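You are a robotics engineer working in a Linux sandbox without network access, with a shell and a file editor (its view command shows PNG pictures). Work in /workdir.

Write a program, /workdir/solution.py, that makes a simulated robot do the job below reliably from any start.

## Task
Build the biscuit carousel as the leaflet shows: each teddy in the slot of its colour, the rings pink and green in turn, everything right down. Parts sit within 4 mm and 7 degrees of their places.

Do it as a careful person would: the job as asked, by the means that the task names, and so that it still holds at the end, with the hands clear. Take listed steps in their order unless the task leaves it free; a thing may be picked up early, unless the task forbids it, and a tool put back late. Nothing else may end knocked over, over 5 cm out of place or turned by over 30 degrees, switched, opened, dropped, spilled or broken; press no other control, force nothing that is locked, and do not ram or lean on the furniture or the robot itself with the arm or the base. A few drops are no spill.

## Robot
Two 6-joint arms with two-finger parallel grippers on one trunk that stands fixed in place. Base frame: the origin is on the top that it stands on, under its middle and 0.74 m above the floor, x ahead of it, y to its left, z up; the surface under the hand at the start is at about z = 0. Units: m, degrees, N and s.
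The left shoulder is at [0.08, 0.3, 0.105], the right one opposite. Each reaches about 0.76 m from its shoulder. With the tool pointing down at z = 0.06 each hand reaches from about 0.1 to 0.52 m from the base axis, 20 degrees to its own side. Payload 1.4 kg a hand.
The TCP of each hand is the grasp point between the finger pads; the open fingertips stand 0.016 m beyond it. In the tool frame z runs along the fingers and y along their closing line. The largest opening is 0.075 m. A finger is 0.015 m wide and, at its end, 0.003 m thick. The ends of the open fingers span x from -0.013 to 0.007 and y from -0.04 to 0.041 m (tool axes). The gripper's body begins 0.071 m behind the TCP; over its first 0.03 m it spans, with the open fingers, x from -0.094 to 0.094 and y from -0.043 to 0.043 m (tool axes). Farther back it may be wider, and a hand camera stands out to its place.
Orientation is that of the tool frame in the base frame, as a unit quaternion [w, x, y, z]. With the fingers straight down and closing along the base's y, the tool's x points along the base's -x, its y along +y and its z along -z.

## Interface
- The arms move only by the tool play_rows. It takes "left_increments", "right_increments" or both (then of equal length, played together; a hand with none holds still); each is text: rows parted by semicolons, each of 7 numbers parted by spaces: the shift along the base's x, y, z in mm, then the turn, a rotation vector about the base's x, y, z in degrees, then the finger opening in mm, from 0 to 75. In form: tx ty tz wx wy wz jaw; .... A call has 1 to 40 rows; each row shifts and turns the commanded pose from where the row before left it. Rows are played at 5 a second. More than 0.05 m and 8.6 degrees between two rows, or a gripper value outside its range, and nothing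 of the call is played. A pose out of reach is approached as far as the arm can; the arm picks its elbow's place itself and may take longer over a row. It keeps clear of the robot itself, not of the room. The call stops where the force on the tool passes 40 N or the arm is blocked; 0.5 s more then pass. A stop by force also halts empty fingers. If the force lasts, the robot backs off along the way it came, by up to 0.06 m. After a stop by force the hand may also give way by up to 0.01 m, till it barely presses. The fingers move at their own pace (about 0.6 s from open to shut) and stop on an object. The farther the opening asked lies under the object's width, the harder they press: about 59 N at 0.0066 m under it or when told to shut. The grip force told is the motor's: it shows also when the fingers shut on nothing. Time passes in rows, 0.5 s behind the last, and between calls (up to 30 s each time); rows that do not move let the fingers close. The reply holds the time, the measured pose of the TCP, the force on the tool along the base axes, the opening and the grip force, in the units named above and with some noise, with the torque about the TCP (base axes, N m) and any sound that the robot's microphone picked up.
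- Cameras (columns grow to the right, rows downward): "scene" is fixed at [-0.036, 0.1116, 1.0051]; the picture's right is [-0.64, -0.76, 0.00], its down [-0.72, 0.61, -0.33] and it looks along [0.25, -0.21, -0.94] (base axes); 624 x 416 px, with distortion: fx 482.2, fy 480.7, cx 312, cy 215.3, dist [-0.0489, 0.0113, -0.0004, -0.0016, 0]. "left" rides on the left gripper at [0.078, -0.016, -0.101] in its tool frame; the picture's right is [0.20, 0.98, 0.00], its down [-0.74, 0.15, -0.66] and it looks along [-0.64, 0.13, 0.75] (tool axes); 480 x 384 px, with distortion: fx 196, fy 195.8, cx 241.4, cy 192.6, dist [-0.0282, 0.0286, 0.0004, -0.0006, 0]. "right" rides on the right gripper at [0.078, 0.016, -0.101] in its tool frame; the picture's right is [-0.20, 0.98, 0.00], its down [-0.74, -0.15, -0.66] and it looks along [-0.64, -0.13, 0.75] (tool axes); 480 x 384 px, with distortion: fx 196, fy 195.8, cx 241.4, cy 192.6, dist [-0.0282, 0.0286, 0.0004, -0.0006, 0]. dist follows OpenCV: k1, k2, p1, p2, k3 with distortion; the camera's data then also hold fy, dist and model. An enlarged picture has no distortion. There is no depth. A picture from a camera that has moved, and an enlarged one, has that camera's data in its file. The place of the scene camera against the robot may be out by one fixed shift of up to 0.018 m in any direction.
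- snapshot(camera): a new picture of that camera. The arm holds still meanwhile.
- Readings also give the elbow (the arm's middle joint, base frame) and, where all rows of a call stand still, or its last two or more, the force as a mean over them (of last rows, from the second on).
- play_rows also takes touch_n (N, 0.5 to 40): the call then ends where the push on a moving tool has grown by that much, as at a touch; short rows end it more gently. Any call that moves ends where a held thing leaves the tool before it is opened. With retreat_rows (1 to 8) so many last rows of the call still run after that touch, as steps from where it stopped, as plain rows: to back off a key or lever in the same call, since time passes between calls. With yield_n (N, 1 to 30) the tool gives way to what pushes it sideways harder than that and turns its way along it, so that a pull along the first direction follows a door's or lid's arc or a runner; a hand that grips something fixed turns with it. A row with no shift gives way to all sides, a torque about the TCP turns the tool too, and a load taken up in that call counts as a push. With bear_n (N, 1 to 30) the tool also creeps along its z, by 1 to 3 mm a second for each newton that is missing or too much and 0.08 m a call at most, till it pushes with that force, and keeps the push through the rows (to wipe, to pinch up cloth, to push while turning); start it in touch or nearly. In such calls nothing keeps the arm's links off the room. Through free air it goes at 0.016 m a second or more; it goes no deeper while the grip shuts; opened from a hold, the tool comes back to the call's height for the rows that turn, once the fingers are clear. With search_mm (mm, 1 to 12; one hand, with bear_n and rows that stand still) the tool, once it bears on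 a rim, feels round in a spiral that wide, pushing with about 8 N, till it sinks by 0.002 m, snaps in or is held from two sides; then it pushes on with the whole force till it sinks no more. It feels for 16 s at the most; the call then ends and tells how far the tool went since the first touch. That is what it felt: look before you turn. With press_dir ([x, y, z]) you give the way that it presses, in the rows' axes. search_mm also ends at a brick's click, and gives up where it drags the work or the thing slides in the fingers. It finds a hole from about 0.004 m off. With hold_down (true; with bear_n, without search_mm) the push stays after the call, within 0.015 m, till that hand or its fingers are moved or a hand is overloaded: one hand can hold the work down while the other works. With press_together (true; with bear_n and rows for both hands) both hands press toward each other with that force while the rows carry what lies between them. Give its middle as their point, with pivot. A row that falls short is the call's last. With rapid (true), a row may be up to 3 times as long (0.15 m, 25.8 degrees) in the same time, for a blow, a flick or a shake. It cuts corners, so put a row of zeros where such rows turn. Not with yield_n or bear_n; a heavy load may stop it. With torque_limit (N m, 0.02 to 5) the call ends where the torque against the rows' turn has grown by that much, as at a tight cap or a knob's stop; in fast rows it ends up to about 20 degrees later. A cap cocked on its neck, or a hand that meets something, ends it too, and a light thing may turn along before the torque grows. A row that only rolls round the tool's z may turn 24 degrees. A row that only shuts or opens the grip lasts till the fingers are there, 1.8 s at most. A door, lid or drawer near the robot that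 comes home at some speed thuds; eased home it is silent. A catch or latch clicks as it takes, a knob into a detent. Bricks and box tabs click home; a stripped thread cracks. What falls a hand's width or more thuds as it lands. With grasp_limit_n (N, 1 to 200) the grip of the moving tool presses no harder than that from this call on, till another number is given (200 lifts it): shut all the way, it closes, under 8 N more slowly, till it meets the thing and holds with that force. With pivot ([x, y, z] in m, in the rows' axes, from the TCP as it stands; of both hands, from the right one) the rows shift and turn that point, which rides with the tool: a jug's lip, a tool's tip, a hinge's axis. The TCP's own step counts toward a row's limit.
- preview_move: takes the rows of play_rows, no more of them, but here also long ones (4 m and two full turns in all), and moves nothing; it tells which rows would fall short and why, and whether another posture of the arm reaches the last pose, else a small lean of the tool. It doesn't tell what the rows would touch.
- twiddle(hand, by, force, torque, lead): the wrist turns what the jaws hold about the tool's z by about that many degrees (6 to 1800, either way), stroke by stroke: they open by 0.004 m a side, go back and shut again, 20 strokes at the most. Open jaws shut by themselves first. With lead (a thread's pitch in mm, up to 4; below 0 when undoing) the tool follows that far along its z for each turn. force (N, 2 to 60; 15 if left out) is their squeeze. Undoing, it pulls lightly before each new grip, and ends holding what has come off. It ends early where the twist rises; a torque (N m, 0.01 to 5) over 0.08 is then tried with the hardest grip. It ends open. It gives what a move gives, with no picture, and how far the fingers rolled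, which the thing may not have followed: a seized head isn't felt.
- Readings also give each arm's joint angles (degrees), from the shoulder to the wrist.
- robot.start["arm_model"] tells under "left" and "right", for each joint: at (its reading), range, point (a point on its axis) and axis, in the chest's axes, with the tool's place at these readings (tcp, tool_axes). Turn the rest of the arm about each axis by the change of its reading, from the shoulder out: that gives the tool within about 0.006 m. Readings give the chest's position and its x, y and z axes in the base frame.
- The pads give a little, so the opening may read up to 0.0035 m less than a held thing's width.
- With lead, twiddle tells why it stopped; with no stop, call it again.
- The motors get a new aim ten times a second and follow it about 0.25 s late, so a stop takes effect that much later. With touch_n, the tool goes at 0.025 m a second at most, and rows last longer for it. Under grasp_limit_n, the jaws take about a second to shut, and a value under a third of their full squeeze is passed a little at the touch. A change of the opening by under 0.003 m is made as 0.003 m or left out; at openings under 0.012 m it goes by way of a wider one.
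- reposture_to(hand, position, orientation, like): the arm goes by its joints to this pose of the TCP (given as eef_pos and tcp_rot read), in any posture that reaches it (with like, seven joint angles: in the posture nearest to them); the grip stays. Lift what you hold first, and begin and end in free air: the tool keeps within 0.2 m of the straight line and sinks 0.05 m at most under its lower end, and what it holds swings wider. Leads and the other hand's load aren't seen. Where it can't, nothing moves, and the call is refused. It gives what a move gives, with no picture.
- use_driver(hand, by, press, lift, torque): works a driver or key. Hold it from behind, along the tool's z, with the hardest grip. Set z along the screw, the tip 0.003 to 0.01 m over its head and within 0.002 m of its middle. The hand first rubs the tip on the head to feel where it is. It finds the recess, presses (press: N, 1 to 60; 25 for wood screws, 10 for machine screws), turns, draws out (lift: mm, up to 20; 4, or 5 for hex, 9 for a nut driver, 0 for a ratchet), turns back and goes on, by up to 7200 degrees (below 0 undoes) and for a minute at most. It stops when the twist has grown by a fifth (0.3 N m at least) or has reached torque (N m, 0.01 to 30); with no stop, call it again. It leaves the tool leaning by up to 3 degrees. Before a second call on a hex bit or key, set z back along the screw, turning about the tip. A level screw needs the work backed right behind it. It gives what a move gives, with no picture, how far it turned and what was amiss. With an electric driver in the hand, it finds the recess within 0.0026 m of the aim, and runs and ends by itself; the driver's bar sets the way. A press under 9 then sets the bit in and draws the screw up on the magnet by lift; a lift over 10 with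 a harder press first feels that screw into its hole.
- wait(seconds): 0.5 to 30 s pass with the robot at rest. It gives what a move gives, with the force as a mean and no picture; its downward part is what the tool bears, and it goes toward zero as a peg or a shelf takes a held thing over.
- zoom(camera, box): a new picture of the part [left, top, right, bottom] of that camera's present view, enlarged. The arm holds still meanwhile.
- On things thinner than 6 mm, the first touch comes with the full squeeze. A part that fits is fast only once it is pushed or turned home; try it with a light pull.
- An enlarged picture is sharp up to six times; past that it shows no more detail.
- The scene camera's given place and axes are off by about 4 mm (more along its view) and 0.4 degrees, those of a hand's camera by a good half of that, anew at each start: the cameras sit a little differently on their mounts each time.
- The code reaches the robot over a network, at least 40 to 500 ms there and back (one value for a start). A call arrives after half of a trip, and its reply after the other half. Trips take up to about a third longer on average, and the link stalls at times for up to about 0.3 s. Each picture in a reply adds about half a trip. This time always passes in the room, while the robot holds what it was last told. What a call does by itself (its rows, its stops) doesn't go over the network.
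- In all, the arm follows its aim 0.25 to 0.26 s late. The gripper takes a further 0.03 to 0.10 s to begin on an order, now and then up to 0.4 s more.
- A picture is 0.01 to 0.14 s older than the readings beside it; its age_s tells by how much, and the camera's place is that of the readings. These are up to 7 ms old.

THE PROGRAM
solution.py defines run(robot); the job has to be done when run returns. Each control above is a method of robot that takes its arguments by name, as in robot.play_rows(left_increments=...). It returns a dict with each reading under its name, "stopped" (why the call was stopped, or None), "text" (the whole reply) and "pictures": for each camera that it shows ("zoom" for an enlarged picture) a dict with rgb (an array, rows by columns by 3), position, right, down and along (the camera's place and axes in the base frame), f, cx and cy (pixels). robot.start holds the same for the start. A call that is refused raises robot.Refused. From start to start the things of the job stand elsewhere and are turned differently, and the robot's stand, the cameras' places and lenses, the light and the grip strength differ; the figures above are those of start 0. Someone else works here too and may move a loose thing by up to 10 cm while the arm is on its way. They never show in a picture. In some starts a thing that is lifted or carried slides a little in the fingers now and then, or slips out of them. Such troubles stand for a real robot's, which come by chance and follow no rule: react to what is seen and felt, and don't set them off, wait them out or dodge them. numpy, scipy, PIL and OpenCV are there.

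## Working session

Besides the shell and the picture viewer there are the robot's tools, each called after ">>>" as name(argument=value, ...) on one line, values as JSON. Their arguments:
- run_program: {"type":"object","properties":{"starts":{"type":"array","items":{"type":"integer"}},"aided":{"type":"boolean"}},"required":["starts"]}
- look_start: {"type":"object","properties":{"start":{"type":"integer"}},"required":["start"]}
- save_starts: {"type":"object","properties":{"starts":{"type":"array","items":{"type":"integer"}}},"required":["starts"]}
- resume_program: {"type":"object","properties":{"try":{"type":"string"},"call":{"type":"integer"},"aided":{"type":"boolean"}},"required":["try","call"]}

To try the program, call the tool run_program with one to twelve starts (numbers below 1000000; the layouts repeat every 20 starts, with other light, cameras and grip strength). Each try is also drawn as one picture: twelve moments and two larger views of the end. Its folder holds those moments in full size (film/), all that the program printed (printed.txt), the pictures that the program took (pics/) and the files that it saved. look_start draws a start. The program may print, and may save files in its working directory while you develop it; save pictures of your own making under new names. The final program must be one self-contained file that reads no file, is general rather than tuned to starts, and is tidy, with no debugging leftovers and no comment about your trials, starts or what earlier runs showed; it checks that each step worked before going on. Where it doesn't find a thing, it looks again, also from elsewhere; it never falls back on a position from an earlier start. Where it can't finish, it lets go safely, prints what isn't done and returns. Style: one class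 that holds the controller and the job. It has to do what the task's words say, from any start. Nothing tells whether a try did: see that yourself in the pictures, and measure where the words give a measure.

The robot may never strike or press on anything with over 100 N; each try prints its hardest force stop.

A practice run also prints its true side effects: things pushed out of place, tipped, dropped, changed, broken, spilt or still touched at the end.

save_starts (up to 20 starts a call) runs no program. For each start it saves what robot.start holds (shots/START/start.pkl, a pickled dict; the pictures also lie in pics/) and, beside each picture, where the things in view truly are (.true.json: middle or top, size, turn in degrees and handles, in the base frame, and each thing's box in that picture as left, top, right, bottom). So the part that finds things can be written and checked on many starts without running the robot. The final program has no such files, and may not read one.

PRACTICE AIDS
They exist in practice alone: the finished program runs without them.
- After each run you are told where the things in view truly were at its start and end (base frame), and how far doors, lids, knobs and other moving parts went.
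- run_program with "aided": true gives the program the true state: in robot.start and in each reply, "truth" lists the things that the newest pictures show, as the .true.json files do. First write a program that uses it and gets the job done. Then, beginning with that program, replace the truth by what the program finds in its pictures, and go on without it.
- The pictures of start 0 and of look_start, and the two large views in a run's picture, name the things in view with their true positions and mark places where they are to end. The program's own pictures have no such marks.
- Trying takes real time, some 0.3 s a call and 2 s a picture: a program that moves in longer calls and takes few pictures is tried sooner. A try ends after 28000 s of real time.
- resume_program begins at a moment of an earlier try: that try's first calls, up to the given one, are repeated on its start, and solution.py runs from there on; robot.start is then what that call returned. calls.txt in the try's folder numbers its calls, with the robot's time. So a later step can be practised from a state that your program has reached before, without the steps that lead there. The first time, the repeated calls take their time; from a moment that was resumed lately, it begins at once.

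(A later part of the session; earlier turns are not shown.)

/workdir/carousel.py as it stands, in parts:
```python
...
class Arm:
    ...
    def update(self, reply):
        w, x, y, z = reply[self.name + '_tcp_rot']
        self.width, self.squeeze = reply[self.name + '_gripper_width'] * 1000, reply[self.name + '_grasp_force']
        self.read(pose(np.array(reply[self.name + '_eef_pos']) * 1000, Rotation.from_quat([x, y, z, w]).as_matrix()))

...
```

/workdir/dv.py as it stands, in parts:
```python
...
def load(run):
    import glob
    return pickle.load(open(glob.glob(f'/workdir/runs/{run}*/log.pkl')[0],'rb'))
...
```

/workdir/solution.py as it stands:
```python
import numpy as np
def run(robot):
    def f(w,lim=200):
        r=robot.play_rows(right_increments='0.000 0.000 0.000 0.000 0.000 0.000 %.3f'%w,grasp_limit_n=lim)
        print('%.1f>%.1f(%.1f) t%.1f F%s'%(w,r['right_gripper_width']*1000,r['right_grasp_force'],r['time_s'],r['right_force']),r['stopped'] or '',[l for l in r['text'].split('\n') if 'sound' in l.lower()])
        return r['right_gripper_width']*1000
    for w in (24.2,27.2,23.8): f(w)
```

```bash
cd /workdir && sed -i 's/for w in (24.2,27.2,23.8): f(w)/for w in (24.2,27.2,23.8,26.4,23.0,25.7,22.4): f(w)/' solution.py && tail -1 solution.py
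```

```text
    for w in (24.2,27.2,23.8,26.4,23.0,25.7,22.4): f(w)
```

>>> resume_program(try="035_start6", call=554)

```text
start 6: the program ran to its end; ended at 1054 s after 7 calls; force stops 0; side effects: cr kiss3 broken; cr right is still touched; picture: runs/038_start6/film.png
truly, at the start (base frame, m): carousel base middle [0.358, -0.052, 0.065], turned -95.0 degrees; carousel teddy middle [0.401, 0.175, 0.042], turned -90.0 degrees; striped sugar pole middle [0.466, 0.301, 0.067], turned -90.0 degrees; meringue middle [0.267, -0.222, 0.017], turned -93.0 degrees; carousel teddy middle [0.401, 0.295, 0.042], turned -90.0 degrees; striped sugar pole middle [0.466, 0.253, 0.067], turned -90.0 degrees; meringue middle [0.265, -0.272, 0.017], turned -93.0 degrees; carousel teddy middle [0.401, 0.115, 0.042], turned -90.0 degrees; striped sugar pole middle [0.466, 0.205, 0.067], turned -90.0 degrees; meringue middle [0.262, -0.322, 0.017], turned -93.0 degrees; carousel teddy middle [0.401, 0.235, 0.042], turned -90.0 degrees; striped sugar pole middle [0.466, 0.157, 0.067], turned -90.0 degrees; meringue middle [0.259, -0.372, 0.017], turned -93.0 degrees; ring biscuit middle [0.331, 0.287, 0.016], turned -90.0 degrees; ring biscuit middle [0.331, 0.205, 0.016], turned -90.0 degrees; ring biscuit middle [0.333, 0.101, 0.016], turned 30.0 degrees
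truly, at the end (base frame, m): carousel base middle [0.356, -0.051, 0.065], turned -95.0 degrees; carousel teddy middle [0.299, -0.046, 0.047], turned -95.0 degrees; striped sugar pole middle [0.395, -0.097, 0.067], turned -147.0 degrees; meringue middle [0.401, -0.012, 0.129], turned -126.0 degrees; striped sugar pole middle [0.402, -0.012, 0.067], turned -140.0 degrees; meringue middle [0.265, -0.272, 0.017], turned -93.0 degrees; carousel teddy middle [0.414, -0.056, 0.047], turned -95.0 degrees; striped sugar pole middle [0.318, -0.005, 0.067], turned -124.0 degrees; meringue middle [0.262, -0.322, 0.017], turned -93.0 degrees; striped sugar pole middle [0.31, -0.09, 0.067], turned -124.0 degrees; meringue middle [0.258, -0.372, 0.017], turned -98.0 degrees; carousel roof middle [0.356, -0.051, 0.133], turned -95.0 degrees; lined tin middle [0.351, -0.302, 0.005], turned -93.0 degrees; peg board middle [0.366, 0.205, 0.012], turned -90.0 degrees; carousel leaflet middle [0.614, -0.055, 0.133], turned -90.0 degrees
24.2>24.4(0.1) t1045.6 F[-0.3, -1.0, 1.2]  []
27.2>27.4(0.1) t1046.6 F[0.3, -0.5, 0.6]  []
23.8>23.6(0.1) t1048.2 F[0.3, 0.3, -0.2]  []
26.4>26.6(0.1) t1049.2 F[-0.2, -0.4, 1.6]  []
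23.0>22.9(0.4) t1050.7 F[-0.9, -1.2, 0.6]  []
25.7>26.0(0.0) t1052.3 F[-0.5, -0.6, -0.3]  []
22.4>22.1(0.2) t1053.8 F[-0.6, -0.7, 0.9]  []
```

```bash
cd /workdir && sed -i 's/for w in (24.2,27.2,23.8,26.4,23.0,25.7,22.4): f(w)/for w in (24.2,27.2,23.8,26.4,23.0): f(w)\n    robot.zoom(camera="right",box=[200,160,300,240]); robot.zoom(camera="left",box=[120,96,360,288])/' solution.py && tail -2 solution.py; ls runs/038_start6 runs/038_start6/film
```

```text
    for w in (24.2,27.2,23.8,26.4,23.0): f(w)
    robot.zoom(camera="right",box=[200,160,300,240]); robot.zoom(camera="left",box=[120,96,360,288])
runs/038_start6:
calls.txt
film
film.png
printed.txt
solution.py

runs/038_start6/film:
00_1042s.png
01_1042s.png
02_1042s.png
03_1042s.png
04_1042s.png
05_1042s.png
06_1054s.png
07_1054s.png
08_1054s.png
09_1054s.png
10_1054s.png
11_1054s.png
```

>>> resume_program(try="035_start6", call=554)

```text
start 6: the program ran to its end; ended at 1052 s after 7 calls; force stops 0; side effects: cr kiss3 broken; cr right is still touched; picture: runs/039_start6/film.png
truly, at the start (base frame, m): carousel base middle [0.358, -0.052, 0.065], turned -95.0 degrees; carousel teddy middle [0.401, 0.175, 0.042], turned -90.0 degrees; striped sugar pole middle [0.466, 0.301, 0.067], turned -90.0 degrees; meringue middle [0.267, -0.222, 0.017], turned -93.0 degrees; carousel teddy middle [0.401, 0.295, 0.042], turned -90.0 degrees; striped sugar pole middle [0.466, 0.253, 0.067], turned -90.0 degrees; meringue middle [0.265, -0.272, 0.017], turned -93.0 degrees; carousel teddy middle [0.401, 0.115, 0.042], turned -90.0 degrees; striped sugar pole middle [0.466, 0.205, 0.067], turned -90.0 degrees; meringue middle [0.262, -0.322, 0.017], turned -93.0 degrees; carousel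 teddy middle [0.401, 0.235, 0.042], turned -90.0 degrees; striped sugar pole middle [0.466, 0.157, 0.067], turned -90.0 degrees; meringue middle [0.259, -0.372, 0.017], turned -93.0 degrees; ring biscuit middle [0.331, 0.287, 0.016], turned -90.0 degrees; ring biscuit middle [0.331, 0.205, 0.016], turned -90.0 degrees; ring biscuit middle [0.333, 0.101, 0.016], turned 30.0 degrees
truly, at the end (base frame, m): carousel base middle [0.356, -0.051, 0.065], turned -95.0 degrees; carousel teddy middle [0.299, -0.046, 0.047], turned -95.0 degrees; striped sugar pole middle [0.395, -0.097, 0.067], turned -147.0 degrees; meringue middle [0.401, -0.012, 0.129], turned -126.0 degrees; striped sugar pole middle [0.402, -0.012, 0.067], turned -140.0 degrees; meringue middle [0.265, -0.272, 0.017], turned -93.0 degrees; carousel teddy middle [0.414, -0.056, 0.047], turned -95.0 degrees; striped sugar pole middle [0.318, -0.005, 0.067], turned -124.0 degrees; meringue middle [0.262, -0.322, 0.017], turned -93.0 degrees; striped sugar pole middle [0.31, -0.09, 0.067], turned -124.0 degrees; meringue middle [0.258, -0.372, 0.017], turned -98.0 degrees; carousel roof middle [0.356, -0.051, 0.133], turned -95.0 degrees; lined tin middle [0.351, -0.302, 0.005], turned -93.0 degrees; peg board middle [0.366, 0.205, 0.012], turned -90.0 degrees; carousel leaflet middle [0.614, -0.055, 0.133], turned -90.0 degrees
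24.2>24.4(0.1) t1045.6 F[-0.3, -1.0, 1.2]  []
27.2>27.4(0.1) t1046.6 F[0.3, -0.5, 0.6]  []
23.8>23.6(0.1) t1048.2 F[0.3, 0.3, -0.2]  []
26.4>26.6(0.1) t1049.2 F[-0.2, -0.4, 1.6]  []
23.0>22.9(0.4) t1050.7 F[-0.9, -1.2, 0.6]  []
```

```bash
cd /workdir && cat runs/033_start6/solution.py | head -50; head -c 2500 runs/033_start6/printed.txt; head -c 2500 runs/033_start6/dev.txt; python3 - <<'E'
import pickle
L=pickle.load(open('/workdir/runs/035_start6/log.pkl','rb'))
print(L['log'][558]['r']['text'])
E
```

```text
import numpy as np
def run(robot):
    st={}
    def go(ws,dz=0,**k):
        t=st.get('t',0); r=robot.play_rows(right_increments=';'.join('0 0 %s 0 0 0 %.2f'%(dz,w) for w in ws),**k)
        st.update(w=r['right_gripper_width']*1000,t=r['time_s']); st['dt']=st['t']-t; return st['w']
    out=open('dev.txt','w')
    for name,dz,k in (('still',0,{}),('moving',0.05,{}),('limit3',0,dict(grasp_limit_n=3))):
        print(name,file=out)
        for d in (0.5,1,1.4,1.8,2.2,2.6,3,3.4,3.8,4.2,4.6,5,5.5,6,7,8,10,13):
            res=[]
            for rep in range(4):
                w0=go([30+0.37*rep],grasp_limit_n=200) if st.get('w',75)>36 or st['w']<26 else go([38,30+0.37*rep],grasp_limit_n=200)
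                w=go([w0-d],dz,**k); dt=st['dt']; res.append('%.1f(%.2f) %+.1f t%.1f'%(w0,30+0.37*rep,w-(w0-d),dt))
            print('d',d,' | '.join(res),file=out)
    print('ramp',file=out)
    for n in (5,10,20):
        for d in (2,3,4,5):
            w0=go([38,30],grasp_limit_n=200); w=go(np.linspace(w0,w0-d,n+1)[1:]); print(n,d,'%.1f %+.1f t%.1f'%(w0,w-(w0-d),st['dt']),end=' | ',file=out)
        print(file=out)
    print('noise',[round(robot.wait(seconds=0.5)['right_gripper_width']*1000,1) for _ in range(8)],file=out)
still
d 0.5 30.4(30.00) +0.5 t1.1 | 30.4(30.37) +0.5 t1.0 | 30.4(30.74) +0.5 t1.0 | 31.3(31.11) +0.5 t1.0
d 1 30.4(30.00) +1.0 t1.0 | 30.3(30.37) +1.0 t1.0 | 30.3(30.74) +1.0 t1.0 | 31.3(31.11) +1.0 t1.1
d 1.4 30.3(30.00) +1.4 t1.1 | 30.1(30.37) +1.4 t1.1 | 31.0(30.74) +1.4 t1.0 | 31.0(31.11) +1.4 t1.1
d 1.8 30.1(30.00) -1.2 t1.5 | 30.1(30.37) -1.2 t1.6 | 31.0(30.74) -1.1 t1.1 | 31.0(31.11) -1.1 t1.6
d 2.2 30.1(30.00) -0.8 t1.0 | 30.1(30.37) -0.8 t1.0 | 31.0(30.74) -0.7 t1.0 | 31.0(31.11) -0.7 t1.5
d 2.6 30.1(30.00) -0.4 t1.1 | 30.1(30.37) -0.4 t1.5 | 31.0(30.74) -0.3 t1.0 | 31.0(31.11) -0.3 t1.6
d 3 30.1(30.00) +0.0 t1.5 | 30.9(30.37) +0.0 t1.5 | 30.9(30.74) +0.0 t1.5 | 30.9(31.11) +0.0 t1.0
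d 3.4 29.8(30.00) +0.4 t1.6 | 30.6(30.37) +0.4 t1.6 | 30.6(30.74) +0.4 t1.6 | 31.6(31.11) +0.4 t1.5
d 3.8 29.5(30.00) -0.1 t1.0 | 30.6(30.37) -0.2 t1.6 | 30.6(30.74) -0.2 t1.0 | 31.6(31.11) -0.2 t1.6
d 4.2 29.5(30.00) +0.3 t1.2 | 30.6(30.37) +0.2 t1.0 | 30.6(30.74) +0.2 t1.1 | 31.6(31.11) +0.2 t1.2
d 4.6 29.5(30.00) -0.3 t1.2 | 30.6(30.37) -0.4 t1.2 | 30.6(30.74) -0.4 t1.2 | 31.6(31.11) -0.4 t1.3
d 5 29.5(30.00) +0.1 t1.0 | 30.6(30.37) +0.0 t1.1 | 30.6(30.74) +0.0 t1.3 | 31.6(31.11) -0.0 t1.0
d 5.5 29.5(30.00) -0.4 t1.2 | 30.6(30.37) +0.5 t1.2 | 30.6(30.74) +0.5 t1.2 | 31.6(31.11) -0.5 t1.2
d 6 29.5(30.00) +0.1 t1.0 | 30.6(30.37) +0.0 t1.3 | 30.6(30.74) +0.0 t1.1 | 31.6(31.11) +0.0 t1.2
d 7 29.5(30.00) +0.1 t1.3 | 30.6(30.37) +0.0 t1.0 | 30.6(30.74) +0.0 t1.2 | 31.6(31.11) +0.0 t1.3
d 8 29.5(30.00) +0.1 t1.3 | 30.6(30.37) +0.0 t1.2 | 30.6(30.74) +0.0 t1.2 | 31.6(31.11) -0.0 t1.3
d 10 29.5(30.00) +0.1 t1.5 | 30.6(30.37) +0.0 t1.3 | 30.6(30.74) +0.0 t1.2 | 31.6(31.11) +0.0 t1.3
d 13 29.5(30.00) +0.1 t1.2 | 30.6(30.37) -0.1 t1.2 | 30.6(30.74) -0.1 t1.2 | 31.6(31.11) -0.0 t1.2
moving
d 0.5 29.5(30.00) +0.5 t1.0 | 30.6(30.37) +0.5 t1.1 | 30.6(30.74) +0.5 t1.1 | 31.6(31.11) +0.5 t1.0
d 1 29.5(30.00) +1.0 t1.0 | 30.6(30.37) +1.0 t1.0 | 30.6(30.74) +1.0 t1.0 | 31.6(31.11) +1.0 t1.0
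d 1.4 29.5(30.00) +1.4 t1.1 | 30.6(30.37) +1.4 t1.1 | 30.6(30.74) +1.4 t1.0 | 31.6(31.11) +1.4 t1.0
d 1.8 29.5(30.00) -1.1 t1.1 | 30.6(30.37) +1.8 t1.0 | 30.4(30.74) -1.2 t1.6 | 31.5(31.11) -1.2 t1.0
d 2.2 29.5(30.00) -0.7 t1.0 | 30.4(30.37) -0.8 t1.6 | 30.4(30.74) -0.8 t1.6 | 31.5(31.11) -0.8 t1.1
d 2.6 30.4(30.00) -0.4 t1.5 | 30.1(30.37) -0.4 t1.5 | 31.0(30.74) -0.3 t1.6 | 31.0(31.11) -0.3 t1.5
d 3 30.0(30.00) +0.0 t1.0 | 30.0(30.37) +0.0 t1.1 | 31.0(30.74) +0.1 t1.6 | 30.9(31.11) +0.0 t1.5
d 3.4time_s: 1050.7
left_eef_pos: [0.3929, 0.0663, 0.2647]
left_tcp_rot: [0.349, 0.635, 0.604, -0.332]
left_force: [-3.2, 0.6, -1.1]
left_mean force: [-1.85, -0.15, -1.35]
left_moment: [0.01, 0.0, 0.01]
left_gripper_width: 0.075
left_grasp_force: 0.0
left_joint angles: [19.4, 13.7, 0.0, 68.0, 70.6, 37.2, -59.4]
left_elbow: [0.1381, 0.2729, 0.362]
right_eef_pos: [0.2604, -0.3726, 0.0231]
right_tcp_rot: [0.161, 0.701, 0.681, -0.14]
right_force: [-0.9, -1.2, 1.4]
right_mean force: [-0.68, -0.43, 1.16]
right_moment: [0.02, 0.0, 0.03]
right_gripper_width: 0.0229
right_grasp_force: 0.1
right_joint angles: [-12.5, -13.7, 0.0, 139.7, 47.0, 113.7, 77.7]
right_elbow: [0.0191, -0.2909, 0.3622]
right joints allow a turn about the tool's z of: [30.0, -220.0]
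chest position: [0.0, 0.0001, 0.1048]
chest axes: [[1.0, 0.0, 0.0], [0.0, 1.0, 0.0], [0.0, 0.0, 1.0]]
```

```bash
cd /workdir && cat > solution.py <<'E'
import numpy as np
def run(robot):
    st={'t':0}
    def f(w,lim=200):
        r=robot.play_rows(right_increments='0.000 0.000 0.000 0.000 0.000 0.000 %.3f'%w,grasp_limit_n=lim)
        print('%.1f>%.1f(%.1f)t%.1f'%(w,r['right_gripper_width']*1000,r['right_grasp_force'],r['time_s']-st['t']),'S' if r['stopped'] else '',end=' '); st['t']=r['time_s']
        return r['right_gripper_width']*1000
    for w in (24.2,27.2,23.8,26.4): f(w)
    robot.wait(seconds=1.37)
    for k in range(12):
        w=f(23.0 if k==0 else w-3.6); w=f(26.6); print()
E
```

```text
(no output)
```

>>> resume_program(try="035_start6", call=554)

```text
start 6: the program ran to its end; ended at 1084 s after 29 calls; force stops 0; side effects: cr right is still touched; picture: runs/040_start6/film.png
truly, at the start (base frame, m): carousel base middle [0.358, -0.052, 0.065], turned -95.0 degrees; carousel teddy middle [0.401, 0.175, 0.042], turned -90.0 degrees; striped sugar pole middle [0.466, 0.301, 0.067], turned -90.0 degrees; meringue middle [0.267, -0.222, 0.017], turned -93.0 degrees; carousel teddy middle [0.401, 0.295, 0.042], turned -90.0 degrees; striped sugar pole middle [0.466, 0.253, 0.067], turned -90.0 degrees; meringue middle [0.265, -0.272, 0.017], turned -93.0 degrees; carousel teddy middle [0.401, 0.115, 0.042], turned -90.0 degrees; striped sugar pole middle [0.466, 0.205, 0.067], turned -90.0 degrees; meringue middle [0.262, -0.322, 0.017], turned -93.0 degrees; carousel teddy middle [0.401, 0.235, 0.042], turned -90.0 degrees; striped sugar pole middle [0.466, 0.157, 0.067], turned -90.0 degrees; meringue middle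 [0.259, -0.372, 0.017], turned -93.0 degrees; ring biscuit middle [0.331, 0.287, 0.016], turned -90.0 degrees; ring biscuit middle [0.331, 0.205, 0.016], turned -90.0 degrees; ring biscuit middle [0.333, 0.101, 0.016], turned 30.0 degrees
truly, at the end (base frame, m): carousel base middle [0.356, -0.051, 0.065], turned -95.0 degrees; carousel teddy middle [0.299, -0.046, 0.047], turned -95.0 degrees; striped sugar pole middle [0.395, -0.097, 0.067], turned -147.0 degrees; meringue middle [0.401, -0.012, 0.129], turned -126.0 degrees; striped sugar pole middle [0.402, -0.012, 0.067], turned -140.0 degrees; meringue middle [0.265, -0.272, 0.017], turned -93.0 degrees; carousel teddy middle [0.414, -0.056, 0.047], turned -95.0 degrees; striped sugar pole middle [0.318, -0.005, 0.067], turned -124.0 degrees; meringue middle [0.262, -0.322, 0.017], turned -93.0 degrees; striped sugar pole middle [0.31, -0.09, 0.067], turned -124.0 degrees; meringue middle [0.258, -0.372, 0.017], turned -94.0 degrees; carousel roof middle [0.356, -0.051, 0.133], turned -95.0 degrees; lined tin middle [0.351, -0.302, 0.005], turned -93.0 degrees; peg board middle [0.366, 0.205, 0.012], turned -90.0 degrees; carousel leaflet middle [0.614, -0.055, 0.133], turned -90.0 degrees
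24.2>24.4(0.1)t1045.6  27.2>27.4(0.1)t1.0  23.8>23.6(0.1)t1.6  26.4>26.6(0.1)t1.0  23.0>21.5(6.3)t3.8  26.6>26.6(0.0)t1.2  
23.0>23.6(0.0)t1.1  26.6>26.6(0.2)t1.5  
23.0>23.6(0.1)t1.6  26.6>26.6(0.0)t1.6  
23.0>23.6(0.0)t1.0  26.6>26.6(0.1)t1.6  
23.0>23.6(0.2)t1.5  26.6>26.6(0.0)t1.6  
23.0>23.6(0.1)t1.5  26.6>26.6(0.0)t1.1  
23.0>23.6(0.1)t1.5  26.6>26.6(0.1)t1.1  
23.0>23.4(0.0)t1.0  26.6>26.4(0.1)t1.6  
22.8>22.5(0.1)t1.5  26.6>26.4(0.1)t1.1  
22.8>22.5(0.4)t1.6  26.6>26.4(0.0)t1.0  
22.8>22.5(0.1)t1.6  26.6>26.4(0.0)t1.2  
22.8>22.5(0.1)t1.5  26.6>26.4(0.1)t1.3
```

```bash
cd /workdir && cat > solution.py <<'E'
import numpy as np
def run(robot):
    st={'t':0}; out=open('dev.txt','w'); rng=np.random.default_rng(1)
    def f(w,lim=200,row='0 0 0 0 0 0'):
        r=robot.play_rows(right_increments='%s %.3f'%(row,w),grasp_limit_n=lim)
        st.update(w=r['right_gripper_width']*1000,f=r['right_grasp_force'],z=r['right_eef_pos'][2]*1000,p=np.array(r['right_eef_pos'])*1000)
    def note(): print('%.1f%s'%(st['w'],'(%.1f)'%st['f'] if st['f']>0.6 else ''),end=' ',file=out,flush=True)
    def new():
        f(24.6); note()
        while st['f']<2.6 and st['w']>19:
            f(st['w']+6); f(st['w']-4); f(st['w']-1.9); note()
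    def old():
        f(24.6); note()
        while st['f']<2.6 and st['w']>19:
            f(st['w']+2.8); f(st['w']-3.9); note()
    f(35); home=st['p']+(0,0,1); yaw=0
    for name,method,n in (('new',new,45),('old',old,45)):
        print(name,file=out)
        for k in range(n):
            method(); print('|',end=' ',file=out)
            if st['w']<19.5: print('BROKEN',file=out); return
            f(33+rng.random()); to=rng.uniform(-20,20); d=to-yaw; yaw=to; m=int(abs(d)/6)+1; e=np.clip(home-st['p'],-2,2)*0.5
            robot.play_rows(right_increments=';'.join(['%.2f %.2f %.2f 0 0 %.2f %.1f'%(*e/m,d/m,st['w'])]*m))
        print(file=out)
E
```

```text
(no output)
```

>>> resume_program(try="035_start6", call=554)

```text
start 6: the program did not end by itself; ended at 43075 s after 33394 calls; force stops 0; side effects: none; picture: runs/041_start6/film.png
truly, at the start (base frame, m): carousel base middle [0.358, -0.052, 0.065], turned -95.0 degrees; carousel teddy middle [0.401, 0.175, 0.042], turned -90.0 degrees; striped sugar pole middle [0.466, 0.301, 0.067], turned -90.0 degrees; meringue middle [0.267, -0.222, 0.017], turned -93.0 degrees; carousel teddy middle [0.401, 0.295, 0.042], turned -90.0 degrees; striped sugar pole middle [0.466, 0.253, 0.067], turned -90.0 degrees; meringue middle [0.265, -0.272, 0.017], turned -93.0 degrees; carousel teddy middle [0.401, 0.115, 0.042], turned -90.0 degrees; striped sugar pole middle [0.466, 0.205, 0.067], turned -90.0 degrees; meringue middle [0.262, -0.322, 0.017], turned -93.0 degrees; carousel teddy middle [0.401, 0.235, 0.042], turned -90.0 degrees; striped sugar pole middle [0.466, 0.157, 0.067], turned -90.0 degrees; meringue middle [0.259, -0.372, 0.017], turned -93.0 degrees; ring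 biscuit middle [0.331, 0.287, 0.016], turned -90.0 degrees; ring biscuit middle [0.331, 0.205, 0.016], turned -90.0 degrees; ring biscuit middle [0.333, 0.101, 0.016], turned 30.0 degrees
truly, at the end (base frame, m): carousel base middle [0.356, -0.051, 0.065], turned -95.0 degrees; carousel teddy middle [0.299, -0.046, 0.047], turned -95.0 degrees; striped sugar pole middle [0.395, -0.097, 0.067], turned -147.0 degrees; meringue middle [0.401, -0.012, 0.129], turned -126.0 degrees; striped sugar pole middle [0.402, -0.012, 0.067], turned -140.0 degrees; meringue middle [0.265, -0.272, 0.017], turned -93.0 degrees; carousel teddy middle [0.414, -0.056, 0.047], turned -95.0 degrees; striped sugar pole middle [0.318, -0.005, 0.067], turned -124.0 degrees; meringue middle [0.262, -0.322, 0.017], turned -93.0 degrees; striped sugar pole middle [0.31, -0.09, 0.067], turned -124.0 degrees; meringue middle [0.258, -0.369, 0.017], turned -95.0 degrees; carousel roof middle [0.356, -0.051, 0.133], turned -95.0 degrees; lined tin middle [0.352, -0.302, 0.005], turned -93.0 degrees; peg board middle [0.366, 0.205, 0.012], turned -90.0 degrees; carousel leaflet middle [0.614, -0.055, 0.133], turned -90.0 degrees
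```

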